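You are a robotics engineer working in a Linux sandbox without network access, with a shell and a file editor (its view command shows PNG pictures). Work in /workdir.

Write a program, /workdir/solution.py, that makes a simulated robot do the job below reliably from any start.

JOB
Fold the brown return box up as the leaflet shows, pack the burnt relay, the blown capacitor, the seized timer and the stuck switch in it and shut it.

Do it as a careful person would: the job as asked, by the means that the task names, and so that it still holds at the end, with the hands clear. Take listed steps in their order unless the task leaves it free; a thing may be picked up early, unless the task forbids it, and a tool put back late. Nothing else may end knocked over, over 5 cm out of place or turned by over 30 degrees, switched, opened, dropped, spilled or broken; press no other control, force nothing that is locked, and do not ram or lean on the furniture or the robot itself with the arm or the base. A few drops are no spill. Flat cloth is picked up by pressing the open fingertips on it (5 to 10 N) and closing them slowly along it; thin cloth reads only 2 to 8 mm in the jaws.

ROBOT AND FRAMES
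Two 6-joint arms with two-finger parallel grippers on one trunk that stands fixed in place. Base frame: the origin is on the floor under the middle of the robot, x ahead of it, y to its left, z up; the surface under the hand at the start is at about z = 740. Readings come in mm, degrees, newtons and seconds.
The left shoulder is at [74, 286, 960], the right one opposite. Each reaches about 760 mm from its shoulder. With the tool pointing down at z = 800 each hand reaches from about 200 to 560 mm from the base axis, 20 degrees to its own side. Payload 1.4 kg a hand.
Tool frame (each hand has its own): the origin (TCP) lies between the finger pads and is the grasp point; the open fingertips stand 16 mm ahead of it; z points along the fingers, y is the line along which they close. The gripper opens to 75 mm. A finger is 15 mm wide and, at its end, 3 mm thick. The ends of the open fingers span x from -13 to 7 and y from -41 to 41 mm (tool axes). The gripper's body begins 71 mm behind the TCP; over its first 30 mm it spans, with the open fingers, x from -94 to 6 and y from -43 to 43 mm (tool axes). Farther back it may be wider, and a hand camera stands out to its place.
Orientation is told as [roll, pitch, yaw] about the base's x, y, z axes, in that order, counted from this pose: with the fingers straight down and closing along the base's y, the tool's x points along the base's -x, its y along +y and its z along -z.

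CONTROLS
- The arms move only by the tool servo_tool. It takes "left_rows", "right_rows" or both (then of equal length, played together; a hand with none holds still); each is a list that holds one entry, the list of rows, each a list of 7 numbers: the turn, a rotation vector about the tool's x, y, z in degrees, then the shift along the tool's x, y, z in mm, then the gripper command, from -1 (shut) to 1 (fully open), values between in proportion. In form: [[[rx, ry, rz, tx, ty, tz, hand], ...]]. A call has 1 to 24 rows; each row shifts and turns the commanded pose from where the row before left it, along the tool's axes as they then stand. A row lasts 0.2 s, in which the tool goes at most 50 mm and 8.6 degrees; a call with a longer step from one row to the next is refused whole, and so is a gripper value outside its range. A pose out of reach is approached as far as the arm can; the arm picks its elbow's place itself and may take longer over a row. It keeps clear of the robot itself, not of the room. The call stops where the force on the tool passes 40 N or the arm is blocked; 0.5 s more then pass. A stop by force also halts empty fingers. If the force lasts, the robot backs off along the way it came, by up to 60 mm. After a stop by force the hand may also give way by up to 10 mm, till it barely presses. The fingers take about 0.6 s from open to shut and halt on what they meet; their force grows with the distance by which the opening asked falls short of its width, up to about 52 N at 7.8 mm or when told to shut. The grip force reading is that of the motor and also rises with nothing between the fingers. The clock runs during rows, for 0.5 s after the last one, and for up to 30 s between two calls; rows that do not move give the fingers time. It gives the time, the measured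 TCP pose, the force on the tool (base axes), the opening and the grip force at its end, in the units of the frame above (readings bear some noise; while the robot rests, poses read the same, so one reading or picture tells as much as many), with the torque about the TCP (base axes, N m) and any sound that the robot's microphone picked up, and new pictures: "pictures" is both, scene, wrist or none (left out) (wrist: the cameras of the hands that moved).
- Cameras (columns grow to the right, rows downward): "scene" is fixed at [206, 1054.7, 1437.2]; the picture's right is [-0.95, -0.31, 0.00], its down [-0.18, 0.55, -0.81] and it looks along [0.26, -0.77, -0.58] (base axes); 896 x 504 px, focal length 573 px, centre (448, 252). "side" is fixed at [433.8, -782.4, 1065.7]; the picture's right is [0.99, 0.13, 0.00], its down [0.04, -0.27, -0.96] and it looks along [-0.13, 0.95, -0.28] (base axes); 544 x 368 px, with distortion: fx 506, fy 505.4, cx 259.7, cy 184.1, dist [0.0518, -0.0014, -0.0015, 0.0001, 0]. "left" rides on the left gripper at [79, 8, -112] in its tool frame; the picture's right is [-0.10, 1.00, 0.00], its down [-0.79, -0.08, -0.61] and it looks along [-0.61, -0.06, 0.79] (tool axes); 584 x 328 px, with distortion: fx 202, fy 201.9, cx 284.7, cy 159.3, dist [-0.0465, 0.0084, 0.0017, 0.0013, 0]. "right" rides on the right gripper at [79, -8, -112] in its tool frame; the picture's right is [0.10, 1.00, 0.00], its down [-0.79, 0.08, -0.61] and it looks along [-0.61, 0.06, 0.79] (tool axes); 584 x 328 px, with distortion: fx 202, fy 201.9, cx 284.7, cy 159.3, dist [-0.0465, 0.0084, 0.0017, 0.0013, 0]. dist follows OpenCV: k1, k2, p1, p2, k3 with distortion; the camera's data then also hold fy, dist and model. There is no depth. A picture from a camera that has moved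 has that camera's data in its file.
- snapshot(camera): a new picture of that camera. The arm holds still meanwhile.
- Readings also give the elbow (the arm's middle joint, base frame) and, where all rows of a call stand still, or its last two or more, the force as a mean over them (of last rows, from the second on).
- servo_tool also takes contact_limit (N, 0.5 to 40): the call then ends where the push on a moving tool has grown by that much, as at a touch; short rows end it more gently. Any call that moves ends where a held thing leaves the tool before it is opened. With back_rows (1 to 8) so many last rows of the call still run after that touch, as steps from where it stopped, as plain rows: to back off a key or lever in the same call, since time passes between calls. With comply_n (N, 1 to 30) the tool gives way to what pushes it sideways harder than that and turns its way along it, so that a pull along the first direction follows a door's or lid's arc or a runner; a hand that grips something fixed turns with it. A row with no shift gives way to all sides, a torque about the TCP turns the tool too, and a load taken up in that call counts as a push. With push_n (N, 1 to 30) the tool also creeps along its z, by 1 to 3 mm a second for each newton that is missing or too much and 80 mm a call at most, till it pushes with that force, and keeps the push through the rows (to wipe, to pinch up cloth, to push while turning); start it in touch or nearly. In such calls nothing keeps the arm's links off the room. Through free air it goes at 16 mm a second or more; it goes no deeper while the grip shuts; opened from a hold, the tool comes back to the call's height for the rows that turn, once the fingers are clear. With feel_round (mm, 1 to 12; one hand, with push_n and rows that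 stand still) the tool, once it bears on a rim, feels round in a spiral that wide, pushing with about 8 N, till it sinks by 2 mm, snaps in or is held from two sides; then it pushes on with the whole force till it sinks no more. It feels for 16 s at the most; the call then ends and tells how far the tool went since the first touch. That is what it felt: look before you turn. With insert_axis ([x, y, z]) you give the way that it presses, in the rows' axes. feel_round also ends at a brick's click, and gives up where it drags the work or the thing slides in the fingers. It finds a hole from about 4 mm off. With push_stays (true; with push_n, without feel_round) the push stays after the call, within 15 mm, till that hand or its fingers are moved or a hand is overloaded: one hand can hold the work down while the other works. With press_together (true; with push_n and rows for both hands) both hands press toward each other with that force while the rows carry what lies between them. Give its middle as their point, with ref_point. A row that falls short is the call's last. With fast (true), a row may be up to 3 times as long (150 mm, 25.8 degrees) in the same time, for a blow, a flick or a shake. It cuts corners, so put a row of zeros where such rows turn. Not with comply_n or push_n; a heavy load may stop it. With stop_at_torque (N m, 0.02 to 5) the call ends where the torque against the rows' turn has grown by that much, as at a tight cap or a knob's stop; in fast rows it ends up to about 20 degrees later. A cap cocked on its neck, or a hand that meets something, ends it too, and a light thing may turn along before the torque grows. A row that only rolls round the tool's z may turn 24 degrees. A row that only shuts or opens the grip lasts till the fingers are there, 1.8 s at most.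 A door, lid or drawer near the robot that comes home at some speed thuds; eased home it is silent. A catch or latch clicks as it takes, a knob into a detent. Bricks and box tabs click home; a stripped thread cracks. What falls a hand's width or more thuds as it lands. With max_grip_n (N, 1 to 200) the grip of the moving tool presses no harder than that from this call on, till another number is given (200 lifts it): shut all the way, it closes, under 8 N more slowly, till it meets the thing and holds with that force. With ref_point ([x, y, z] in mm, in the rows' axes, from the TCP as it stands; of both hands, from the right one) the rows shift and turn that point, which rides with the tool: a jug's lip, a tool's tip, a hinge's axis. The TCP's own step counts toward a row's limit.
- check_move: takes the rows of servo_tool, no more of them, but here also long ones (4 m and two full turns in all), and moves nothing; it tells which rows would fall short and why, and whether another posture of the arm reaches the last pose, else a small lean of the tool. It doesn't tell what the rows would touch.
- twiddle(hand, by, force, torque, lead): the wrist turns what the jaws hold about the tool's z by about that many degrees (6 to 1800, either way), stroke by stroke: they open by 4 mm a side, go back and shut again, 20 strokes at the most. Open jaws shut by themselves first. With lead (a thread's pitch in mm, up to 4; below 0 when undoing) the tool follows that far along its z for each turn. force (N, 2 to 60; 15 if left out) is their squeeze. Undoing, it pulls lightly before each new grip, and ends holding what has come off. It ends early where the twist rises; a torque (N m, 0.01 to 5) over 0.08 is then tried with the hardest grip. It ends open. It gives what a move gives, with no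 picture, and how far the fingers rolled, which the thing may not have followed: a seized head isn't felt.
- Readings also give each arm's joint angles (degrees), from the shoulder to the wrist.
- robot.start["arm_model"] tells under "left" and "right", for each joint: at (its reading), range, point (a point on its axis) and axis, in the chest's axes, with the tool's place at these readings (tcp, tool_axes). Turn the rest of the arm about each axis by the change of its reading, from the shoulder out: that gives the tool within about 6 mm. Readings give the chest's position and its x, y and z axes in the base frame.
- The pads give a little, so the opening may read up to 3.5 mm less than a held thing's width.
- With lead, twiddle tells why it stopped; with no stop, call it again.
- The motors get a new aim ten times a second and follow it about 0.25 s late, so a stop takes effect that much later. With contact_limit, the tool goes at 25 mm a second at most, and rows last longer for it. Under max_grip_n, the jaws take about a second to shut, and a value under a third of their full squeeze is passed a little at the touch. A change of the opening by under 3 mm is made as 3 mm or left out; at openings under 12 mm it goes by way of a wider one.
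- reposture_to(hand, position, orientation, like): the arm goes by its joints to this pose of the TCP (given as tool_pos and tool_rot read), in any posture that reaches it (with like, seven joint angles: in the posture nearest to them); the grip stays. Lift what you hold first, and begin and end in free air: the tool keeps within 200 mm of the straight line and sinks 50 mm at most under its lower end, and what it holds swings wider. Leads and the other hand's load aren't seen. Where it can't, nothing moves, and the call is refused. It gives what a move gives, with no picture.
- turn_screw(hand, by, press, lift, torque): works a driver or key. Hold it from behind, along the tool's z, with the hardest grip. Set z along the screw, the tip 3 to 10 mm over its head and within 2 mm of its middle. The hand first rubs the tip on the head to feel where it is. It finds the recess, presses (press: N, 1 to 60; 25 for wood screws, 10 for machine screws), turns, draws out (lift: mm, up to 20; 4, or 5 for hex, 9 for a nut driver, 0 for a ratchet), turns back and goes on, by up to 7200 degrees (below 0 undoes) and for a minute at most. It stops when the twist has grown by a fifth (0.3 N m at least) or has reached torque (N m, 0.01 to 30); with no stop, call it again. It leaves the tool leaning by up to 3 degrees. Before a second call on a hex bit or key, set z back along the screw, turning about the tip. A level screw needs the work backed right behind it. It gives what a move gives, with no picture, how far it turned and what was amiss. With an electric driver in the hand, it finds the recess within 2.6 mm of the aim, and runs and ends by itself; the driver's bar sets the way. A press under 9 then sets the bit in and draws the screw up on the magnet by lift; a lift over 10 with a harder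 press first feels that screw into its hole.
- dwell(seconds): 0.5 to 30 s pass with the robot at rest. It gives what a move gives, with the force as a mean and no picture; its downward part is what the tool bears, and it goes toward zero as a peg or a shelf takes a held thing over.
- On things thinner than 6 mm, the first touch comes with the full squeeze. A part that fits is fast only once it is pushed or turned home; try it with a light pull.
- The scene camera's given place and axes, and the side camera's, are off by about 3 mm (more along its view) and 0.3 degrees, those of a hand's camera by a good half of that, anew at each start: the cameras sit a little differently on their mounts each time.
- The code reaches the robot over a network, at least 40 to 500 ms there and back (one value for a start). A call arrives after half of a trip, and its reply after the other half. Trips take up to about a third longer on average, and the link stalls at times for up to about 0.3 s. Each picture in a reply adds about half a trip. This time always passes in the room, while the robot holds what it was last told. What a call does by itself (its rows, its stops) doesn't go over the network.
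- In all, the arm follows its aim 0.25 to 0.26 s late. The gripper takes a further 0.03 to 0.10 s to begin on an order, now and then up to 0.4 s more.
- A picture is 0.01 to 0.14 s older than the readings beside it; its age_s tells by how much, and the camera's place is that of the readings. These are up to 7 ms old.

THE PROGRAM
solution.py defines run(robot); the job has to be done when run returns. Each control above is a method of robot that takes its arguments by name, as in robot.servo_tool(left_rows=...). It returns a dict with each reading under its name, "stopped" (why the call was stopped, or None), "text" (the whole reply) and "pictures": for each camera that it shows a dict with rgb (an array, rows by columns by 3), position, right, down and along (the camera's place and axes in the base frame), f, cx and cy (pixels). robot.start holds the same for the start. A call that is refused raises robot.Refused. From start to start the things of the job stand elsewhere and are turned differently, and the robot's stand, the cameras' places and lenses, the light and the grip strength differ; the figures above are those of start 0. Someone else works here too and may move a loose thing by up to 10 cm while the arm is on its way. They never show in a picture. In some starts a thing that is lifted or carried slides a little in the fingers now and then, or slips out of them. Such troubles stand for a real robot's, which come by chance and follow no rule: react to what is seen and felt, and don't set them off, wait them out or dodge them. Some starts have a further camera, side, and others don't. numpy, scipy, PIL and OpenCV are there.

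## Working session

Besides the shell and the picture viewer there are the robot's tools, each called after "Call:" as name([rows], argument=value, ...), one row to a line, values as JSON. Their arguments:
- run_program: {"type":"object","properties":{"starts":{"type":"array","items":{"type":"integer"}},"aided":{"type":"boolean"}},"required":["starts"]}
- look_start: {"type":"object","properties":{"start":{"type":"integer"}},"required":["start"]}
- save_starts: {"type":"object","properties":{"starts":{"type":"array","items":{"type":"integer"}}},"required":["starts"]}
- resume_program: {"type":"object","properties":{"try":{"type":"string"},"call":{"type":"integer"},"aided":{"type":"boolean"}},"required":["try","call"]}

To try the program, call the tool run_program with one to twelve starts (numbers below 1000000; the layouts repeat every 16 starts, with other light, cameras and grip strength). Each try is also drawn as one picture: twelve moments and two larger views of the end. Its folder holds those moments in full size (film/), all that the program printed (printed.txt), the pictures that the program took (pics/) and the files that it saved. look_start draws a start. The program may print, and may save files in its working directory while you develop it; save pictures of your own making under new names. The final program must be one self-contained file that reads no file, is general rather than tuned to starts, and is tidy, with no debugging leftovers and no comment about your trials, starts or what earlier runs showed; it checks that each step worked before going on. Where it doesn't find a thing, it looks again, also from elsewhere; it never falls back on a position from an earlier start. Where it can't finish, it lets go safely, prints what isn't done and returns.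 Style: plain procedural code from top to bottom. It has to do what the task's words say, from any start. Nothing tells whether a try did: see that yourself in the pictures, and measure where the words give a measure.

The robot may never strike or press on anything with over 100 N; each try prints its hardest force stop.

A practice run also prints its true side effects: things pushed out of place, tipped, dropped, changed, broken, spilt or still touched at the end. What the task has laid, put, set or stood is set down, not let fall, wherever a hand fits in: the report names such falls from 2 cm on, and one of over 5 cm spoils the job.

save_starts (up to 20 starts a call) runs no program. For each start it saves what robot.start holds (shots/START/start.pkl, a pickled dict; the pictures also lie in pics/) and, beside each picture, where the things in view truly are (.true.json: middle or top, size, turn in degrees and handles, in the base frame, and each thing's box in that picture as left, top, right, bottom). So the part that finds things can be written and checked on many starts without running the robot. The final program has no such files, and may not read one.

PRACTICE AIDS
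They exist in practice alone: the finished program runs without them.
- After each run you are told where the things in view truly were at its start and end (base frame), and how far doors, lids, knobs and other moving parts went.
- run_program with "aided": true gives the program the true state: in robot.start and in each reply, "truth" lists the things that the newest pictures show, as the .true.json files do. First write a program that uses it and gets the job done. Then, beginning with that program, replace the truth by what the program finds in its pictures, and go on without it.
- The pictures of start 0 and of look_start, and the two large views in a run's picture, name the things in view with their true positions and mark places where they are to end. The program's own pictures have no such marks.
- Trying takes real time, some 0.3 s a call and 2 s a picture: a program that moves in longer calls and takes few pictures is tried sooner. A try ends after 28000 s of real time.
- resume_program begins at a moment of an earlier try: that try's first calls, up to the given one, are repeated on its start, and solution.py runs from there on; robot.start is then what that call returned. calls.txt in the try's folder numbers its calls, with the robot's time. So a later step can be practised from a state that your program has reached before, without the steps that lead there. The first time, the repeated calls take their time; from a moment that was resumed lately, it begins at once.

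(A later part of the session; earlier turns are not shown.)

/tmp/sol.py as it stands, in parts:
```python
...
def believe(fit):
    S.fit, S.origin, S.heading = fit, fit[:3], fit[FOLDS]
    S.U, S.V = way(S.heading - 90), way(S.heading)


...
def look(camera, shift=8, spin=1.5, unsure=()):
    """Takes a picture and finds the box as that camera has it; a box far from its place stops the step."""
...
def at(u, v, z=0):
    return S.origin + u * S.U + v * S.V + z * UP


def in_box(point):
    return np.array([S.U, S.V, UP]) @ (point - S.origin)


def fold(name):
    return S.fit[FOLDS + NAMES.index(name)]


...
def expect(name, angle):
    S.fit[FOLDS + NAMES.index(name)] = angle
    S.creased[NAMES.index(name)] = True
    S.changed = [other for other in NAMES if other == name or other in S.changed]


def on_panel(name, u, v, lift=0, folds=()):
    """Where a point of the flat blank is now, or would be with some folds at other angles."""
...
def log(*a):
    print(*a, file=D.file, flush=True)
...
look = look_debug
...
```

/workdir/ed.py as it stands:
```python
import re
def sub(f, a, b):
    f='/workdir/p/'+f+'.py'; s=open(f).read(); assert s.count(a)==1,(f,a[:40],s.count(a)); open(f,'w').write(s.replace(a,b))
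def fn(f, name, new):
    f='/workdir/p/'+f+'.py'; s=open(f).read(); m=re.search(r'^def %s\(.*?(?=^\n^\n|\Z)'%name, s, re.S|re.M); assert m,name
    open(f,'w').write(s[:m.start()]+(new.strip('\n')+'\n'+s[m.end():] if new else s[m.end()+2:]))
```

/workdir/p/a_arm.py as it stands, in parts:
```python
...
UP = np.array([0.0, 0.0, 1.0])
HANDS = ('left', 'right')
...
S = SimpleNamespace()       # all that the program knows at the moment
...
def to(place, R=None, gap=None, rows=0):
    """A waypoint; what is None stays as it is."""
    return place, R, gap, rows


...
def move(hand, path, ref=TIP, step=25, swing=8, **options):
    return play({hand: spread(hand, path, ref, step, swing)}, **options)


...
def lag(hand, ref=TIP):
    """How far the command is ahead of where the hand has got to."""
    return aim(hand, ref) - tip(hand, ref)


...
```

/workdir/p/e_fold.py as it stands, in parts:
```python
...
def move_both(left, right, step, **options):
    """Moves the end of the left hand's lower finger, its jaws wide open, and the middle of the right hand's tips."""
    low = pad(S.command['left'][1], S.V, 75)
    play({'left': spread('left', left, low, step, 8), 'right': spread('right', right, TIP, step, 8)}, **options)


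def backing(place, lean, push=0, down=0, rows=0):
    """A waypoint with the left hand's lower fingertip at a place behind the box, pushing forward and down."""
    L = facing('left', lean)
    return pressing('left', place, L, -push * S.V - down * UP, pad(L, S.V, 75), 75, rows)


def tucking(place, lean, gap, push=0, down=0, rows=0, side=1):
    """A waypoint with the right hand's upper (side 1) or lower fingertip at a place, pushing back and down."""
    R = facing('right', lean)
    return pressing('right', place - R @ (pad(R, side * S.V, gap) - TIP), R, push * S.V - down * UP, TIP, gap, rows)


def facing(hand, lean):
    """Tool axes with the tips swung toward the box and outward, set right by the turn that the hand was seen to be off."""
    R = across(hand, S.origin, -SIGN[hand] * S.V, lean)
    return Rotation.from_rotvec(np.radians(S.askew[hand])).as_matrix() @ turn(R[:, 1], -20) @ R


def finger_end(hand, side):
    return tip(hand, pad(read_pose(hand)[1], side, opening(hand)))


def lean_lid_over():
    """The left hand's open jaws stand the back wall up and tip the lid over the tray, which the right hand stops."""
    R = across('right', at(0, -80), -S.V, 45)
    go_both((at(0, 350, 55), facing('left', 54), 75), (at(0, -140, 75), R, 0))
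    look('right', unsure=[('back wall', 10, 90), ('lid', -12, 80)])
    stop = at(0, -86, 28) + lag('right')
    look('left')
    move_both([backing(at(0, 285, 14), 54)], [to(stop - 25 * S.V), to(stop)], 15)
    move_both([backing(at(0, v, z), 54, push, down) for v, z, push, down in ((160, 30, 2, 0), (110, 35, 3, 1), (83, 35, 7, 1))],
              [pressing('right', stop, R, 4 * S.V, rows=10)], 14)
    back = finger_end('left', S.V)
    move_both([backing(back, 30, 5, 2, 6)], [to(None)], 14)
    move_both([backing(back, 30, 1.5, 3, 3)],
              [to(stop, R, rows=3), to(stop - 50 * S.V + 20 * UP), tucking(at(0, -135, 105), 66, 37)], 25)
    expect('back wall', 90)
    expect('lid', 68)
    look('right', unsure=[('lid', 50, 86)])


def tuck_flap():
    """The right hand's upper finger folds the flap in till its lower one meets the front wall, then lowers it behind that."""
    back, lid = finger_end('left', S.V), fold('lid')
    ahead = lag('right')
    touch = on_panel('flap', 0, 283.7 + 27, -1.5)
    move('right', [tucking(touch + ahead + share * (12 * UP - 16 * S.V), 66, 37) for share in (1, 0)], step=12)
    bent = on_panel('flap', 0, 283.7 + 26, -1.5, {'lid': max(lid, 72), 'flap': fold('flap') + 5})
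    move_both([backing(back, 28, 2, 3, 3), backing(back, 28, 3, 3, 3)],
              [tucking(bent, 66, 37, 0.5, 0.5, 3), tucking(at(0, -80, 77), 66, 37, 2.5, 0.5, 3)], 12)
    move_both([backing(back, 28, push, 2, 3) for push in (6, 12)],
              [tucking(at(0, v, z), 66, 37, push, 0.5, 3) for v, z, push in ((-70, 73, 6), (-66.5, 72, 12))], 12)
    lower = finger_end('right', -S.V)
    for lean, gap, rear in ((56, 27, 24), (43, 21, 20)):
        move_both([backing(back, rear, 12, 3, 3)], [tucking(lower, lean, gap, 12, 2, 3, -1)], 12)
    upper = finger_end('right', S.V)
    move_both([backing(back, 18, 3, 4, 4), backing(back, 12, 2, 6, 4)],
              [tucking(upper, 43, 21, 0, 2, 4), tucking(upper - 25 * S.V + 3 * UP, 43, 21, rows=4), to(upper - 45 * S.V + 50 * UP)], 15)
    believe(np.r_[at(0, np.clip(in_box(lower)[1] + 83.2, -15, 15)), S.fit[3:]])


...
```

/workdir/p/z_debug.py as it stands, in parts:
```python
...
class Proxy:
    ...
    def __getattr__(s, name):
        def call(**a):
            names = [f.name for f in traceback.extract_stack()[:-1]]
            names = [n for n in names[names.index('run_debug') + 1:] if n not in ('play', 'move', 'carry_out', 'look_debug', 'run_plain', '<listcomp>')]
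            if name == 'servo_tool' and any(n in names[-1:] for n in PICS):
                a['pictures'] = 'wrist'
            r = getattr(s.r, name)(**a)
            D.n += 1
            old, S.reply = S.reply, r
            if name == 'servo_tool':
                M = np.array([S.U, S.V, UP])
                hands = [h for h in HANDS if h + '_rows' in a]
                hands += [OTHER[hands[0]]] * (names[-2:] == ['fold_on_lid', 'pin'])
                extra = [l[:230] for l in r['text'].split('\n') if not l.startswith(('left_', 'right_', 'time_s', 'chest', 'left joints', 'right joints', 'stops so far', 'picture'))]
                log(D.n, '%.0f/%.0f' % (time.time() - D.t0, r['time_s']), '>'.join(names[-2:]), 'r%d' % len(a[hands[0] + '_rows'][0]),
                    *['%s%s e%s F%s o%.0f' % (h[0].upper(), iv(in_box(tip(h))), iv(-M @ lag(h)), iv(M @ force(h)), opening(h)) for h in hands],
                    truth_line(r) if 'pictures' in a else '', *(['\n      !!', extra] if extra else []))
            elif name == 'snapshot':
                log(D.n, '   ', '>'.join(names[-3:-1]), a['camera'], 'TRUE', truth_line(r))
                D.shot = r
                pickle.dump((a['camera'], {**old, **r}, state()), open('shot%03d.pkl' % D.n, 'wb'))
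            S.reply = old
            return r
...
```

```bash
cd /workdir; cat > sl <<'E'
#!/bin/bash
d=$(ls -d /workdir/runs/${1:-[0-9]}*/ | tail -1)
awk '/===== 17/{f=1} f' $d/log.txt | sed -E 's/ (RFe|LFe|RBe|LBe|WT|IW|FW|RS|LS)=[-0-9]+//g; s/-0([,)])/0\1/g; s/ cpu.*//; s/ [0-9]+\/[0-9]+ [a-z_]*>/ /; s/\(the readings.*//' | cut -c1-200
E
chmod +x sl; ./sl
```

```text
===== 17 shut the lid after call 432
433 go_both r13 L(1,356,58) e(191,-237,-135) F(0,-1,2) o74 R(-1,-142,72) e(6,-130,-26) F(2,-2,0) o42 
434     lean_lid_over>look right TRUE FL=52 LW=93 box(388,-173,741,88 t0)
        FIT BW=29 LID=4 FL=48 LW=92 RW=93 box(380,-174,735,88) err(-2,1,1) off(-3,-20,-4) good 0.98 of 77 [8, 1.5, [('back wall', 10, 90), ('lid', -12, 80)]]
435     lean_lid_over>look left TRUE FL=52 LW=93 box(388,-173,741,88 t0)
        FIT BW=29 LID=4 FL=48 LW=92 RW=93 box(384,-170,739,89) err(0,-2,-2) off(1,-15,0) good 0.75 of 35 
436 move_both r6 L(-2,267,48) e(-9,-75,-5) F(1,1,0) o74 R(-6,-90,23) e(-7,58,-50) F(3,-1,-2) o0 FL=52 LW=93 box(388,-173,741,88 t0)
437 move_both r18 L(-6,53,75) e(-4,-210,31) F(0,6,3) o74 R(-6,-83,28) e(-3,5,2) F(-1,-4,0) o0 BW=90 LID=42 LW=93 box(387,-172,741,89 t0)
438 move_both r6 L(-5,39,62) e(5,2,-26) F(-3,7,1) o74 R(-5,-84,27) e(2,-9,-6) F(1,-3,0) o0 FL=51 BW=90 LID=73 box(387,-173,741,89 t0)
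439 move_both r10 L(-5,41,61) e(5,24,-14) F(-1,2,3) o74 R(-1,-143,85) e(5,-69,52) F(1,-2,-2) o37 BW=90 LID=73 FL=51 LW=93 box(387,-173,741,89 t0)
440     lean_lid_over>look right TRUE BW=90 LID=73 FL=51 LW=93 box(387,-173,741,89 t0)
        FIT BW=90 LID=74 FL=48 LW=92 RW=93 box(372,-175,734,89) err(-1,0,2) off(-7,-20,-4) good 0.92 of 33 [8, 1.5, [('lid', 50, 86)]]
441 tuck_flap r5 R(2,-101,64) e(-10,37,-30) F(0,0,-1) o37 FL=51 BW=90 LID=73 LW=93 box(387,-173,741,89 t0)
442 move_both r6 L(5,42,64) e(7,-7,6) F(-1,4,2) o74 R(-4,-85,59) e(-6,12,-7) F(-1,-1,0) o37 FL=52 BW=90 LID=77 LW=93 box(386,-176,741,89 t0)
443 move_both r8 L(5,40,67) e(7,4,4) F(1,12,1) o75 R(-3,-73,59) e(1,10,-2) F(0,-13,0) o37 FL=71 BW=86 LID=81 box(386,-177,741,89 t0)
444 move_both r3 L(6,42,64) e(9,66,-54) F(-2,13,4) o75 R(-1,-76,54) e(16,-27,-15) F(1,-13,2) o30 FL=57 BW=87 LID=85 box(387,-173,742,89 t0)
445 move_both r3 L(6,43,61) e(10,71,-47) F(-1,16,3) o75 R(0,-80,49) e(26,-37,-16) F(0,-18,3) o28 FL=38 BW=87 LID=89 box(388,-170,741,89 t0)
446 move_both r12 L(5,35,59) e(9,68,-45) F(-1,4,7) o74 R(-3,-114,105) e(25,-78,42) F(1,0,-2) o20 BW=90 LID=88 FL=12 LW=92 box(387,-181,741,89 t0)
447 go r7 R(-1,-66,96) e(-2,52,-12) F(0,-1,0) o24 
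448 shut_lid r9 R(2,-64,60) e(2,1,-37) F(-2,0,16) o24 FL=-3 BW=90 LID=89 box(387,-181,741,89 t0)
449 move_both r7 L(5,75,135) e(12,38,99) F(1,-1,0) o74 R(2,-64,60) e(4,2,24) F(-1,-1,14) o24 FL=-7 LID=89 LW=92 BW=90 box(387,-181,741,89 t0)
450 shut_lid r9 R(-3,-93,109) e(0,-27,73) F(0,0,0) o24 FL=16 LID=76 BW=86 LW=92 box(387,-181,741,89 t0)
451 go r24 L(-171,586,207) e(-176,511,67) F(-1,-2,-1) o50 
452 lid_is_shut r8 R(-2,-212,89) e(-2,-117,-23) F(-2,2,0) o75 
453     lid_is_shut>lid_is_shut right TRUE LW=92 FL=18 box(387,-181,741,89 t0)
        FIT SHUT False BW=55 LID=45 FL=37 LW=92 RW=93 box(375,-182,736,90) err(-3,2,1) off(-7,-20,-4) good 0.97 of 77
##### Trouble when trying to shut the lid: the lid does not stay shut.
454 go r10 R(-160,-240,193) e(-154,-37,105) F(-2,1,-1) o55 
##### Not done: shut the lid.
##### 17:432/46s FAILED  real 2974
```

```bash
cd /workdir; ls runs/067_start187/pics | grep png | tr '\n' ' '; cat > mp.py <<'E'
import sys,glob,cv2,numpy as np
d=sorted(glob.glob('/workdir/runs/%s*/'%(sys.argv[1] if sys.argv[1]!='-' else '[0-9]')))[-1]
ims=[]
for n in sys.argv[2:]:
    f=sorted(glob.glob(d+'pics/*%s*.png'%n))[0]; im=cv2.resize(cv2.imread(f),(584,328)); cv2.putText(im,f.split('/')[-1],(4,320),0,0.5,(255,255,255),1,cv2.LINE_AA); ims.append(im)
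while len(ims)%2: ims.append(ims[0]*0)
cv2.imwrite('/workdir/v/mp.png',np.vstack([np.hstack(ims[i:i+2]) for i in range(0,len(ims),2)]))
E
```

```text
485_right.png 487_right.png 488_left.png 489_left.png 489_right.png 491_left.png 491_right.png 492_left.png 492_right.png 493_left.png 493_right.png 494_right.png 495_right.png 496_left.png 496_right.png 497_left.png 497_right.png 498_left.png 498_right.png 499_left.png 499_right.png 500_left.png 500_right.png 502_right.png 503_left.png 503_right.png 504_right.png 507_right.png 
```

```bash
cd /workdir; python3 mp.py - 494_r 495_r 496_r 497_r 498_r 497_l
```

```text
(no output)
```

View /workdir/v/mp.png

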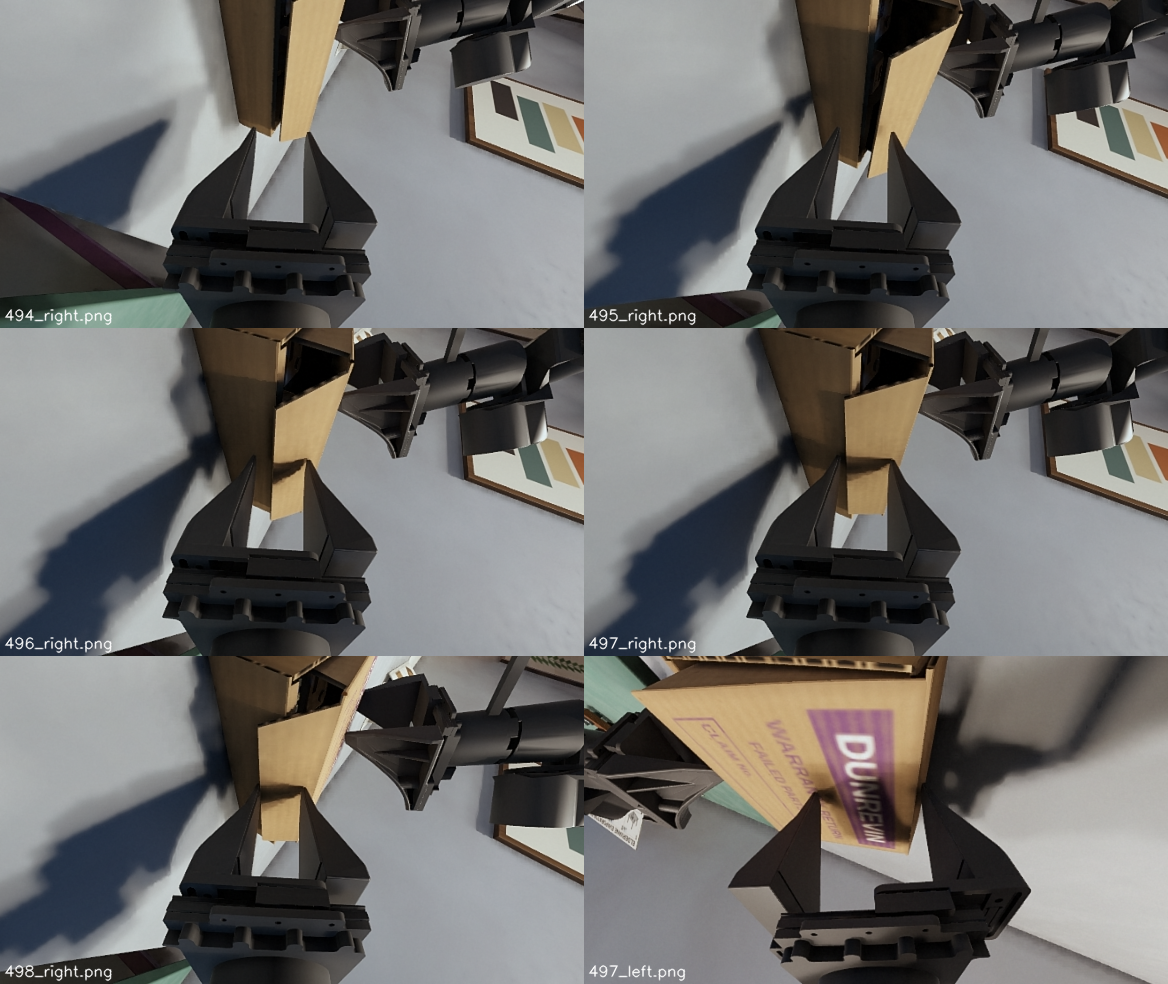

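```bash
cd /workdir; cat > e6.py <<'E'
from ed import *
sub('z_debug', """            if name == 'servo_tool':
                M =""", """            if name == 'servo_tool':
                kept = dict(S.command)
                for h in HANDS:
                    for row in a.get(h + '_rows', [[]])[0]:
                        p, R = S.command[h]
                        S.command[h] = p + R @ row[3:6], R @ Rotation.from_rotvec(np.radians(row[:3])).as_matrix()
                M =""")
sub('z_debug', """            elif name == 'snapshot':""", """                S.command = kept
            elif name == 'snapshot':""")
sub('e_fold', """    move_both([backing(back, 30, 5, 2, 6)], [to(None)], 14)
    move_both([backing(back, 30, 1.5, 3, 3)],
              [to(stop, R, rows=3), to(stop - 50 * S.V + 20 * UP), tucking(at(0, -135, 105), 66, 37)], 25)
    expect('back wall', 90)
    expect('lid', 68)
    look('right', unsure=[('lid', 50, 86)])""", """    move_both([backing(back, 39, 5, 2, 4)], [to(None)], 14)
    move_both([backing(back, 39, 1.5, 2.5, 3)],
              [to(stop, R, rows=3), to(stop - 50 * S.V + 20 * UP), tucking(at(0, -140, 135), 75, 60)], 25)
    expect('back wall', 90)
    expect('lid', 61)
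    look('right', unsure=[('lid', 42, 78)])""")
fn('e_fold', 'tuck_flap', '''def tuck_flap():
    """The right hand's upper finger folds the flap in till its lower one meets the front wall, then lowers it behind that."""
    back, lid, flap = finger_end('left', S.V), fold('lid'), fold('flap')
    ahead = lag('right')
    touch = on_panel('flap', 0, 283.7 + 28, -1.5)
    move('right', [tucking(touch + ahead + share * (14 * UP - 12 * S.V), 75, 60) for share in (1, 0)], step=12)
    for share, push in ((0.3, 1.5), (0.6, 3), (0.85, 6), (1, 13)):
        place = on_panel('flap', 0, 283.7 + 28, -1.5, {'lid': lid + share * (66 - lid), 'flap': flap + share * (102 - flap)})
        move_both([backing(back, 39, max(push, 2), 2.5, 3)], [tucking(place, 75, 60, push, 0.7, 3)], 12)
    lower = finger_end('right', -S.V)
    for lean, gap, rear in ((68, 42, 36), (56, 28, 31), (43, 21, 27)):
        move_both([backing(back, rear, 13, 2.5, 3)], [tucking(lower, lean, gap, 13, 2, 3, -1)], 12)
    upper = finger_end('right', S.V)
    move_both([backing(back, 20, 3, 4, 4), backing(back, 14, 2, 6, 4)],
              [tucking(upper, 43, 21, 0, 2, 4), tucking(upper - 25 * S.V + 3 * UP, 43, 21, rows=4), to(upper - 45 * S.V + 50 * UP)], 15)
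    believe(np.r_[at(0, np.clip(in_box(lower)[1] + 78, -15, 15)), S.fit[3:]])
''')
E
python3 e6.py; sed -i 's/P=\[((-135,105).*/P=[((-140,135),75,60,0,0),((-90,135),75,60,0,0),((-66,86),75,60,13,0),((-66,52),43,21,12,2),((-190,120),55,75,0,0)]/; s/\[(.right.,s) for s in (-30,-20,-10,0,10,20,30)\]+.*:/[("right",s) for s in (-35,-30,-25,-20)]:/' t40.py; python3 t40.py
```

```text
right -35 tool z [0.63, 0.62, -0.47] min [-44.  20. 101. -81.  10. -42.] max [ -6.  50. 158.  61.  45.  50.] bad [np.int64(0), np.int64(0), np.int64(0), np.int64(0), np.int64(0)]
right -30 tool z [0.56, 0.66, -0.5] min [-42.  19.  95. -62.  12. -51.] max [ -6.  52. 153.  74.  43.  41.] bad [np.int64(0), np.int64(0), np.int64(0), np.int64(0), np.int64(0)]
right -25 tool z [0.49, 0.7, -0.52] min [-41.  20.  88. -40.  12. -57.] max [ -6.  56. 148.  84.  42.  29.] bad [np.int64(0), np.int64(0), np.int64(0), np.int64(0), np.int64(0)]
right -20 tool z [0.41, 0.74, -0.54] min [-40.  22.  81. -15.  13. -61.] max [ -5.  60. 142.  88.  41.  14.] bad [np.int64(0), np.int64(0), np.int64(1), np.int64(0), np.int64(0)]
```

```bash
cd /workdir; sed -i 's/@ turn(R\[:, 1\], -20) @ R/@ turn(R[:, 1], -23) @ R/' p/e_fold.py; python3 build.py 064_start187:17 pics=move_both,shut_lid,tuck_flap tries=1
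```

```text
resume 064_start187 call 432 t 806.2
2072 lines
```

Call:
resume_program(try="064_start187", call=432, aided=true)

```text
start 187: the program ran to its end; ended at 860 s after 25 calls; force stops 0; side effects: none; picture: runs/068_start187/film.png
truly, at the start (base frame, mm): brown return box middle [338.0, 290.0, 741.0], turned -108.0 degrees; burnt relay middle [219.0, 42.0, 750.0], turned 171.0 degrees; brown return box inside top [339.0, 290.0, 743.0], turned -108.0 degrees; blown capacitor middle [472.0, -237.0, 750.0], turned 168.0 degrees; seized timer middle [278.0, -219.0, 751.0], turned -40.0 degrees; stuck switch middle [384.0, 47.0, 750.0], turned -3.0 degrees; brown return box right side middle [302.0, 180.0, 741.0], turned to 0.0 degrees (shut 90.0, open 0.0); brown return box right back ear middle [403.0, 148.0, 741.0], turned to 0.0 degrees (shut 90.0, open 0.0); brown return box back wall middle [439.0, 258.0, 741.0], turned to -0.0 degrees (shut 90.0, open 0.0); brown return box right front ear middle [200.0, 213.0, 741.0], turned to -0.0 degrees (shut 90.0, open 0.0); brown return box front wall middle [237.0, 323.0, 741.0], turned to -0.0 degrees (shut 90.0, open 0.0); brown return box right lid wing middle [506.0, 125.0, 741.0], turned to 0.0 degrees (shut 90.0, open 0.0); brown return box wall top middle [210.0, 331.0, 741.0], turned to -0.0 degrees (shut 90.0, open 0.0); brown return box lid middle [535.0, 227.0, 741.0], turned to 0.0 degrees (shut 90.0, open 0.0); brown return box left side middle [373.0, 401.0, 741.0], turned to 0.0 degrees (shut 90.0, open 0.0); brown return box inner wall middle [184.0, 340.0, 741.0], turned to 0.0 degrees (shut 90.0, open 0.0)
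truly, at the end (base frame, mm): brown return box inside top [386.0, -174.0, 743.0], turned -1.0 degrees; brown return box wall top middle [385.0, -254.0, 791.0], turned to 86.1 degrees (shut 90.0, open 0.0); brown return box front wall middle [385.0, -258.0, 766.0], turned to 89.4 degrees (shut 90.0, open 0.0); brown return box inner wall middle [385.0, -250.0, 767.0], turned to 93.1 degrees (shut 90.0, open 0.0); brown return box lid flap middle [385.0, -246.0, 764.0], turned to 84.8 degrees (shut 90.0, open 0.0); brown return box left side middle [295.0, -174.0, 766.0], turned to 90.9 degrees (shut 90.0, open 0.0); brown return box left lid wing middle [300.0, -170.0, 768.0], turned to 92.8 degrees (shut 90.0, open 0.0); brown return box lid middle [386.0, -169.0, 787.0], turned to 94.9 degrees (shut 90.0, open 0.0); brown return box left back ear middle [324.0, -96.0, 766.0], turned to 89.5 degrees (shut 90.0, open 0.0); brown return box right side middle [478.0, -177.0, 766.0], turned to 89.7 degrees (shut 90.0, open 0.0); brown return box back wall middle [387.0, -93.0, 766.0], turned to 87.6 degrees (shut 90.0, open 0.0)
truly, parts that move: brown return box right side turns from 90 (shut) to 0 (open) degrees: 0 at the start, 0 to 89.7 on the way, 89.7 at the end; brown return box right back ear turns from 90 (shut) to 0 (open) degrees: 0 at the start, 0 to 91.2 on the way, 89.5 at the end; brown return box back wall turns from 90 (shut) to 0 (open) degrees: -0 at the start, -0 to 90.6 on the way, 87.6 at the end; brown return box right front ear turns from 90 (shut) to 0 (open) degrees: -0 at the start, -0 to -0 on the way, -0 at the end; brown return box front wall turns from 90 (shut) to 0 (open) degrees: -0 at the start, -0 to 90.5 on the way, 89.4 at the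 end; brown return box right lid wing turns from 90 (shut) to 0 (open) degrees: 0 at the start, 0 to 93.7 on the way, 93.5 at the end; brown return box wall top turns from 90 (shut) to 0 (open) degrees: -0 at the start, -0 to 86.1 on the way, 86.1 at the end; brown return box lid turns from 90 (shut) to 0 (open) degrees: 0 at the start, -0.3 to 94.9 on the way, 94.9 at the end
The box is folded, packed and shut.
17:432/48s  real 221
```

```bash
cd /workdir; ./sl
```

```text
===== 17 shut the lid after call 432
433 go_both r13 L(1,354,58) e(1,4,3) F(0,-1,2) o74 R(-2,-140,73) e(-2,0,-2) F(-3,1,1) o31 
434     lean_lid_over>look right TRUE FL=52 LW=93 RW=94 box(388,-173,741,88 t0)
        FIT BW=29 LID=6 FL=48 LW=92 RW=93 box(379,-173,735,88) err(-2,1,2) off(-3,-20,-4) good 0.98 of 78 [8, 1.5, [('back wall', 10, 90), ('lid', -12, 80)]]
435     lean_lid_over>look left TRUE FL=52 LW=93 RW=94 box(388,-173,741,88 t0)
        FIT BW=29 LID=6 FL=48 LW=92 RW=93 box(384,-170,739,88) err(1,-2,-3) off(2,-16,0) good 0.69 of 31 
436 move_both r6 L(-2,267,47) e(0,5,3) F(0,0,2) o74 R(-5,-91,22) e(-2,-3,-4) F(2,0,-1) o0 FL=52 LW=93 RW=94 BW=32 box(388,-173,741,88 t0)
437 move_both r18 L(-7,53,74) e(5,16,-15) F(0,5,2) o74 R(-5,-83,27) e(0,-8,-5) F(-1,-3,0) o0 BW=90 LID=44 LW=93 RW=94 box(386,-172,741,89 t0)
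438 move_both r4 L(-8,44,65) e(5,19,-13) F(-1,4,0) o74 R(-5,-84,27) e(0,-9,-6) F(0,-2,0) o0 BW=90 LID=65 FL=51 LW=93 box(386,-173,741,90 t0)
439 move_both r11 L(-8,45,64) e(6,-2,7) F(0,2,2) o74 R(0,-151,105) e(0,-2,-1) F(0,1,0) o60 BW=90 LID=65 FL=51 LW=93 RW=94 box(386,-173,741,90 t0)
440     lean_lid_over>look right TRUE BW=90 LID=65 FL=51 LW=93 RW=94 box(386,-173,741,90 t0)
        FIT BW=90 LID=66 FL=48 LW=92 RW=93 box(373,-172,735,89) err(-2,1,3) off(-6,-19,-4) good 0.98 of 42 [8, 1.5, [('lid', 42, 78)]]
441 tuck_flap r7 R(-1,-94,73) e(-1,-2,-1) F(2,-3,-1) o60 BW=90 FL=51 LID=65 LW=93 box(386,-173,741,90 t0)
442 move_both r3 L(3,47,68) e(7,1,5) F(1,0,2) o74 R(-2,-90,66) e(1,-3,2) F(-1,0,1) o60 FL=53 BW=90 LID=66 LW=93 box(386,-173,741,90 t0)
443 move_both r3 L(2,46,66) e(6,6,-1) F(0,1,2) o74 R(-3,-83,62) e(2,-5,2) F(0,-4,-1) o60 FL=63 BW=90 LID=68 LW=93 box(386,-173,741,90 t0)
444 move_both r3 L(2,45,68) e(8,22,-15) F(0,5,2) o74 R(-3,-76,60) e(5,-8,0) F(1,-5,-2) o60 FL=80 BW=90 LID=67 LW=93 box(385,-174,741,90 t0)
445 move_both r5 L(1,42,70) e(14,55,-51) F(0,11,1) o75 R(-4,-72,61) e(13,-21,-5) F(0,-8,0) o60 FL=88 BW=90 LID=66 LW=93 box(385,-174,741,90 t0)
446 move_both r3 L(0,42,68) e(12,60,-53) F(-1,13,2) o75 R(-7,-71,49) e(19,-25,-10) F(2,-11,-1) o42 FL=105 BW=90 LID=70 LW=93 box(383,-173,741,89 t0)
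447 move_both r3 L(0,40,66) e(10,67,-54) F(-1,14,2) o75 R(-7,-71,41) e(24,-31,-16) F(2,-12,0) o28 FL=109 BW=90 LID=75 LW=93 box(383,-172,741,89 t0)
448 move_both r3 L(1,39,64) e(10,72,-54) F(-3,17,3) o75 R(-6,-71,39) e(27,-39,-15) F(3,-14,1) o22 FL=111 BW=91 LID=79 LW=93 box(383,-172,742,89 t0)
449 move_both r12 L(2,41,64) e(13,0,31) F(1,0,1) o74 R(-4,-79,37) e(2,29,-59) F(-1,-1,2) o22 FL=104 BW=87 LID=84 LW=93 box(384,-176,741,88 t0) 
      !! ['stopped in row 4 (right hand): the held thing left the tool; the commanded pose is now the measured one']
450 go r8 R(-1,-75,94) e(-1,-10,-3) F(-3,0,0) o24 
451 shut_lid r9 R(1,-59,50) e(3,-2,15) F(-1,-1,10) o24 FL=85 BW=88 LID=95 LW=93 box(386,-176,741,89 t0)
452 move_both r6 L(4,78,139) e(0,-6,-2) F(1,-2,0) o74 R(1,-59,50) e(4,-1,15) F(0,-2,10) o24 FL=85 LID=95 LW=93 BW=88 RW=94 box(386,-176,741,89 t0)
453 shut_lid r9 R(-1,-94,109) e(-1,1,-3) F(0,0,0) o24 FL=85 BW=88 LID=95 LW=93 box(386,-176,741,89 t0)
454 go r24 L(-167,591,186) e(4,1,-9) F(2,1,1) o38 
455 lid_is_shut r8 R(-1,-212,90) e(-1,1,0) F(-1,2,1) o75 
456     lid_is_shut>lid_is_shut right TRUE FL=85 LID=95 LW=93 RW=94 box(386,-176,741,89 t0)
        FIT SHUT True BW=89 LID=91 FL=90 LW=92 RW=93 box(371,-177,735,88) err(-3,0,2) off(-6,-19,-4) good 0.95 of 47
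457 go r10 R(-147,-249,195) e(-1,1,0) F(0,0,0) o47 
##### The box is folded, packed and shut.
##### 17:432/48s  real 221
```

```bash
cd /workdir; ls; wc -l p/*.py; cp -r p p_bak_1030; cat p/a_arm.py
```

```text
build.py
cam.py
e1.py
e2.py
e3.py
e4.py
e5.py
e6.py
ears.py
ed.py
fitv.py
fv.py
gview.py
kin.py
lg
mock.py
mock2.py
mont.py
mp.py
p
p_bak_0240
p_bak_0500
p_bak_0730
p_bak_2200
p_bak_2350
pics
runs
shots
sim2d.py
sl
solution.py
src
start0
sv.py
t1.py
t10.py
t11.py
t12.py
t13.py
t14.py
t15.py
t16.py
t2.py
t20.py
t21.py
t22.py
t23.py
t24.py
t24b.py
t25.py
t26.py
t27.py
t28.py
t29.py
t3.py
t30.py
t31.py
t32.py
t4.py
t40.py
t5.py
t6.py
t7.py
t8.py
t9.py
v
vt.py
x_cap.py
x_lift.py
x_nopack.py
  353 p/a_arm.py
  245 p/b_see.py
  299 p/c_look.py
  360 p/d_parts.py
  677 p/e_fold.py
  135 p/z_debug.py
 2069 total
"""Folds the return box as its leaflet shows, packs the four failed parts and shuts it.

Lengths are in mm, angles in degrees, forces in N. Points of the box are told as (u, v, z):
u across it to the right, v from the middle of its floor toward the lid, z up from the table.
"""
import re
from itertools import product
from types import SimpleNamespace

import cv2
import numpy as np
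from scipy.spatial.transform import Rotation

TABLE = 740.0
UP = np.array([0.0, 0.0, 1.0])
HANDS = ('left', 'right')
SIGN = {'left': -1, 'right': 1}
OTHER = {'left': 'right', 'right': 'left'}
DOWN = np.diag([-1.0, 1.0, -1.0])       # tool axes with the fingers straight down
TIP = np.array([0.0, 0.0, 16.0])        # the shut fingertips, in tool axes
STIFFNESS = np.array([80, 80, 80, 10, 10, 10.0])        # of the joints, N m per radian
LIMITS = np.array([[-148, 173], [-88, 118], [2, 175], [-88, 88], [2, 178], [-118, 118.0]])
EASY = LIMITS + np.array([[6, -6], [6, -6], [40, -8], [4, -4], [6, -6], [5, -5]])

BULK = np.array([(x, y * side, z) for side in (-1, 1) for x, y, z in (      # corners of a hand and its camera
    (96, 29, -99), (110, 29, -117), (76, 29, -143), (-96, 45, -71), (6, 45, -71), (6, 45, -130), (-80, 45, -130))])
BALLS = np.array([(4, 50, -3, 43), (4, -50, -3, 43), (-40, 0, -78, 117), (105, 0, -126, 41)])    # its room at the trunk

S = SimpleNamespace()       # all that the program knows at the moment


class Trouble(Exception):
    """A step that could not be done."""


# ---------------------------------------------------------------- geometry

def unit(v):
    v = np.asarray(v, float)
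    return v / np.linalg.norm(v, axis=-1, keepdims=True)


def cos(a):
    return np.cos(np.radians(a))


def sin(a):
    return np.sin(np.radians(a))


def heading(v):
    return np.degrees(np.arctan2(v[1], v[0]))


def way(a):
    return np.array([cos(a), sin(a), 0.0])


def wrap(a, period=360):
    return (a + period / 2) % period - period / 2


def apart(place, others):
    """How far a place is from the nearest of some others, as seen from above."""
    return min([np.linalg.norm((place - other)[:2]) for other in others] + [999])


def turn(axis, a):
    return Rotation.from_rotvec(unit(axis) * np.radians(a)).as_matrix()


def upright(yaw=0, lean=0, toward=(1, 0, 0)):
    """Tool axes with the fingers down and turned by yaw, their tips then swung toward a side."""
    return turn(np.cross(toward, UP), lean) @ turn(UP, yaw) @ DOWN


def shoulder(hand):
    return np.array([60.0, -300.0 * SIGN[hand], TABLE])


def across(hand, place, line, lean=0, toward=None):
    """Tool axes with the jaws closing along a line, the tips swung against it by lean."""
    bearing = heading(place - shoulder(hand))
    yaw = bearing + wrap(heading(line) - 90 - bearing, 180)
    return upright(yaw, lean, -line if toward is None else toward)


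# ---------------------------------------------------------------- the arms

def arm_pose(hand, q):
    """TCP, tool axes, and a point and the axis of each joint, at the joint angles q."""
    s = SIGN[hand]
    points = np.array([[60, 0, 919], [80, 0, 960], [80, 0, 1224], [325, 0, 1284], [365, 0, 1210],
                       [325, 0, 1174.7], [280.8, 0, 1043.7]]) - [0, 300 * s, 0]
    axes = np.array([[0, 0, s], [0, 1, 0], [0, 1, 0], [0, 1, 0], [-s, 0, 0], [0, 0, -s]], float)
    turns = Rotation.from_rotvec(axes * np.radians(q - [0, 0, 90, 90, 90, 0])[:, None]).as_matrix()
    R, t, at, along = np.eye(3), np.zeros(3), [], []
    for point, axis, T in zip(points, axes, turns):
        at.append(R @ point + t)
        along.append(R @ axis)
        R, t = R @ T, t + R @ (point - T @ point)
    return R @ points[6] + t, R @ DOWN, np.array(at), np.array(along)


def joints(hand):
    return np.array(S.reply[hand + '_joint angles'], float)[[0, 1, 3, 4, 5, 6]]


def converge(hand, tcp, R, q):
    """Joint angles near q for a pose, and by how much they miss it."""
    q = np.array(q, float)
    for _ in range(40):
        p, Q, at, along = arm_pose(hand, q)
        miss = np.r_[tcp - p, 200 * Rotation.from_matrix(R @ Q.T).as_rotvec()]
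        if np.linalg.norm(miss) < 0.05:
            break
        J = np.vstack([np.cross(along, p - at).T, 200 * along.T])
        step = np.degrees(np.linalg.solve(J.T @ J + 50 * np.eye(6), J.T @ miss))
        q = np.clip(q + step * min(1, 20 / np.abs(step).max()), *LIMITS.T)
    return q, np.linalg.norm(miss)


def posture(hand, place, R, ref=TIP):
    """Joint angles that put the tool's point ref at a place, and by how much they miss it."""
    bearing = heading(place - shoulder(hand))
    roll = np.clip(wrap(bearing - heading(R[:, 1]) + 90) * SIGN[hand], -110, 110)
    return converge(hand, place - R @ ref, R, [bearing * SIGN[hand], 20, 90, 70, 90, roll])


def reaches(hand, place, R, ref=TIP):
    """Whether the arm takes a pose with ease, clear of the table, of the robot's trunk and of the leaflet's board."""
    x, y, z = (place + (BALLS[:, :3] - ref) @ R.T).T
    beam = np.hypot(np.maximum(x - 120, 0), np.maximum(z - 848, 0)) - BALLS[:, 3]
    column = np.hypot(x[3] - 85, y[3] - shoulder(hand)[1]) - 35
    if (place + (BULK - ref) @ R.T)[:, 2].min() < TABLE + 8 or min(*beam, column) < S.margin:
        return False
    q, miss = posture(hand, np.asarray(place, float), R, ref)
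    x, y, z = (S.board[:, None] - arm_pose(hand, q)[2][3:]).T
    board = np.hypot(np.maximum(x * cos(30) - z * sin(30), 0), np.maximum(y, 0))
    return miss < 0.5 and np.all(q > EASY[:, 0]) and np.all(q < EASY[:, 1]) and board.min() > 70


def swing_to_reach(hand, axis, poses, ref=TIP, most=40):
    """The least turn about an axis that lets the arm reach all the poses."""
    for a in sorted(range(-most, most + 1, 5), key=abs):
        T = turn(axis, a)
        if all(reaches(hand, place, T @ R, ref) for place, R in poses):
            return T
    raise Trouble('the %s hand cannot reach its work' % hand)


def read_pose(hand):
    R = Rotation.from_euler('xyz', S.reply[hand + '_tool_rot'], degrees=True).as_matrix() @ DOWN
    return np.array(S.reply[hand + '_tool_pos'], float), R


def tip(hand, ref=TIP):
    p, R = read_pose(hand)
    return p + R @ ref


def aim(hand, ref=TIP):
    p, R = S.command[hand]
    return p + R @ ref


def force(hand):
    return np.array(S.reply[hand + '_force'], float)


def opening(hand):
    return S.reply[hand + '_opening']


def pad(R, side, gap):
    """The end of the finger that lies toward a side, in tool axes, with the jaws open by gap."""
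    return TIP + [0, np.sign(R[:, 1] @ side) * gap / 2, 0]


def to(place, R=None, gap=None, rows=0):
    """A waypoint; what is None stays as it is."""
    return place, R, gap, rows


def pressing(hand, place, R, F, ref=TIP, gap=None, rows=0):
    """The waypoint that makes the soft arm press with the force F while it rests at a place."""
    q, _ = posture(hand, place, R, ref)
    p0, Q0, at, along = arm_pose(hand, q)
    p, Q, _, _ = arm_pose(hand, q + np.degrees(np.cross(along, place - at) @ F / 1000 / STIFFNESS))
    return to(place + p + Q @ ref - p0 - Q0 @ ref, Q @ Q0.T @ R, gap, rows)


def spread(hand, path, ref, step, swing):
    """Poses of the TCP and openings, one for each row, along the waypoints of the point ref."""
    (p, R), gap = S.command[hand], S.gap[hand]
    poses = []
    for place, Q, new_gap, rows in path:
        start = p + R @ ref
        place = start if place is None else np.asarray(place, float)
        new_gap = gap if new_gap is None else new_gap
        twist = Rotation.from_matrix(R.T @ (R if Q is None else Q)).as_rotvec()
        far, angle = np.linalg.norm(place - start), np.degrees(np.linalg.norm(twist))
        n = int(max(rows - 1, far / step - 0.01, angle / swing, (far + angle) / 48, 0)) + 1
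        for k in np.arange(1, n + 1) / n:
            Rk = R @ Rotation.from_rotvec(twist * k).as_matrix()
            poses.append((start + (place - start) * k - Rk @ ref, Rk, gap + (new_gap - gap) * k))
        p, R, gap = poses[-1]
    return poses


def at_trunk():
    return "robot's body" in S.reply['text']


def command_reached(hand, before, row, shortfall):
    """Sets the command to where the robot left it in a row that fell short by so many mm and degrees."""
    (p, R, _), (q, Q, S.gap[hand]) = before, row
    twist = Rotation.from_matrix(Q.T @ R).as_rotvec()
    back = np.minimum(shortfall / (np.array([np.linalg.norm(p - q), np.degrees(np.linalg.norm(twist))]) + 1e-6), 1)
    S.command[hand] = q + back[0] * (p - q), Q @ Rotation.from_rotvec(back[1] * twist).as_matrix()


def play(plans, **options):
    """Sends the poses of one hand or both as rows. Tells whether they all ran."""
    total = max(map(len, plans.values()))
    for first in range(0, total, 24):
        rows, sent = {}, {}
        for hand, poses in plans.items():
            sent[hand] = [(*S.command[hand], S.gap[hand])] + [
                poses[min(k, len(poses) - 1)] for k in range(first, min(first + 24, total))]
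            rows[hand + '_rows'] = [[
                [float(x) for x in (*np.degrees(Rotation.from_matrix(R.T @ Q).as_rotvec()), *(R.T @ (q - p)),
                                    np.clip(gap / 37.5 - 1, -1, 1))]
                for (p, R, _), (q, Q, gap) in zip(sent[hand], sent[hand][1:])]]
        S.reply = S.robot.servo_tool(**rows, **options)
        S.clicks += S.reply['text'].count('click')
        S.margin = min(S.margin + 4 * at_trunk(), 32)
        short = re.search(r'(left|right) hand out of reach.*?row (\d+).*?short by ([\d.]+) mm and ([\d.]+)', S.reply['text'])
        for hand in plans:
            last = int(short[2]) if short else len(sent[hand]) - 1
            shortfall = short.group(3, 4) if short and short[1] == hand else (0, 0)
            command_reached(hand, *sent[hand][last - 1:last + 1], np.array(shortfall, float))
        if S.reply['stopped']:
            S.command = {hand: read_pose(hand) for hand in HANDS}
            for hand in S.pinned.keys() - plans.keys():
                move(hand, [pressing(hand, tip(hand), *S.pinned[hand][1:])], step=12)
        if S.reply['stopped'] or short:
            return False
    return True


def move(hand, path, ref=TIP, step=25, swing=8, **options):
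    return play({hand: spread(hand, path, ref, step, swing)}, **options)


def lifted(hand, place, R, ref, clear):
    """A place raised to a clear height, and drawn in as far as the arm needs there; and the joint angles."""
    place = place + UP * max(0, TABLE + clear - place[2])
    for _ in range(8):
        q, miss = posture(hand, place, R, ref)
        if miss < 1 and q[2] > 30:
            break
        place = place + 15 * unit((shoulder(hand) - place) * [1, 1, 0])
    return place, q, miss


def route(hand, place, R, gap=None, ref=TIP, clear=100):
    """Waypoints up to a clear height, over by the joints, and down to a place."""
    start, Q = aim(hand, ref), S.command[hand][1]
    if np.linalg.norm((start - place)[:2]) < 30 and np.trace(Q.T @ R) > 2.8:
        return [to(place, R, gap)]
    a, qa, miss = lifted(hand, start, Q, ref, clear)
    if miss > 2:
        a, qa = start, joints(hand)
    b, qb, miss = lifted(hand, place, R, ref, clear)
    if miss > 2:
        raise Trouble('the %s hand cannot reach its work' % hand)
    path = [to(a)] if a[2] > start[2] + 1 else []
    n = int(np.abs(qb - qa).max() / 7) + 1
    for k in range(1, n):
        p, Q, _, _ = arm_pose(hand, qa + (qb - qa) * k / n)
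        p = p + Q @ ref
        path.append(to([p[0], p[1], np.clip(p[2], min(a[2], b[2]), max(a[2], b[2]) + 30)], Q))
    return path + [to(b, R, gap)] + ([to(place)] if np.linalg.norm(b - place) > 1 else [])


def go(hand, place, R, gap=None, ref=TIP, clear=100):
    """Takes a hand through free air to a place."""
    for _ in range(2):
        move(hand, route(hand, place, R, gap, ref, clear), ref, step=40, swing=8.4)
        if np.linalg.norm(tip(hand, ref) - place) < 25:
            return
        if np.linalg.norm(lag(hand, ref)) > 22:
            S.command[hand] = read_pose(hand)
        if at_trunk():
            move(hand, [to(tip(hand) + [60, 0, 10])])
    raise Trouble('the %s hand was stopped on its way' % hand)


def go_both(left, right, clear=100):
    """Takes both hands through free air, each to its (place, axes, opening)."""
    goals = dict(zip(HANDS, (left, right)))
    play({hand: spread(hand, route(hand, *goal, clear=clear), TIP, 40, 8.4) for hand, goal in goals.items()})
    for hand, goal in goals.items():
        if np.linalg.norm(tip(hand) - goal[0]) > 25:
            go(hand, *goal, clear=clear)


def lag(hand, ref=TIP):
    """How far the command is ahead of where the hand has got to."""
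    return aim(hand, ref) - tip(hand, ref)


def settle(hand, place, ref=TIP):
    """Makes up for what a hand in free air falls short of a place."""
    if np.linalg.norm(place - tip(hand, ref)) > 2.5:
        move(hand, [to(place + lag(hand, ref))], ref, step=15)


def grip(hand, newtons):
    move(hand, [to(None, gap=0)], max_grip_n=newtons)
    return opening(hand)


def release(hand, gap, away):
    """Opens the jaws where the hand is and draws it away."""
    move(hand, [to(None, gap=gap), to(tip(hand) + away)], step=20)


def resting(hand):
    """A place, axes and opening that keep a hand out of the way and out of the pictures."""
    return np.array([215.0, -420.0 * SIGN[hand], TABLE + 190]), upright(-35 * SIGN[hand]), 0


def rest(hand):
    if np.linalg.norm(tip(hand) - resting(hand)[0]) > 40:
        go(hand, *resting(hand), clear=150)


def pin(hand, place, R, push=14, shove=0):
    """Holds the card down with the shut fingers, which stand over the place. That also tells the table's height."""
    ahead, F = lag(hand) * [1, 1, 0], shove - push * UP
    S.pinned[hand] = place, R, F
    if not move(hand, [to(place + ahead + 15 * UP), to(place + ahead - 3 * UP), pressing(hand, place + ahead, R, F)], step=12):
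        raise Trouble('the %s hand could not hold the card down' % hand)
    if tip(hand)[2] < TABLE + 16:
        S.offset[hand][2] = tip(hand)[2] - TABLE - 2.5


def unpin(hand):
    if hand in S.pinned:
        place, R, _ = S.pinned.pop(hand)
        move(hand, [to(tip(hand) - 5 * UP, R), to(place + 100 * UP)])
```

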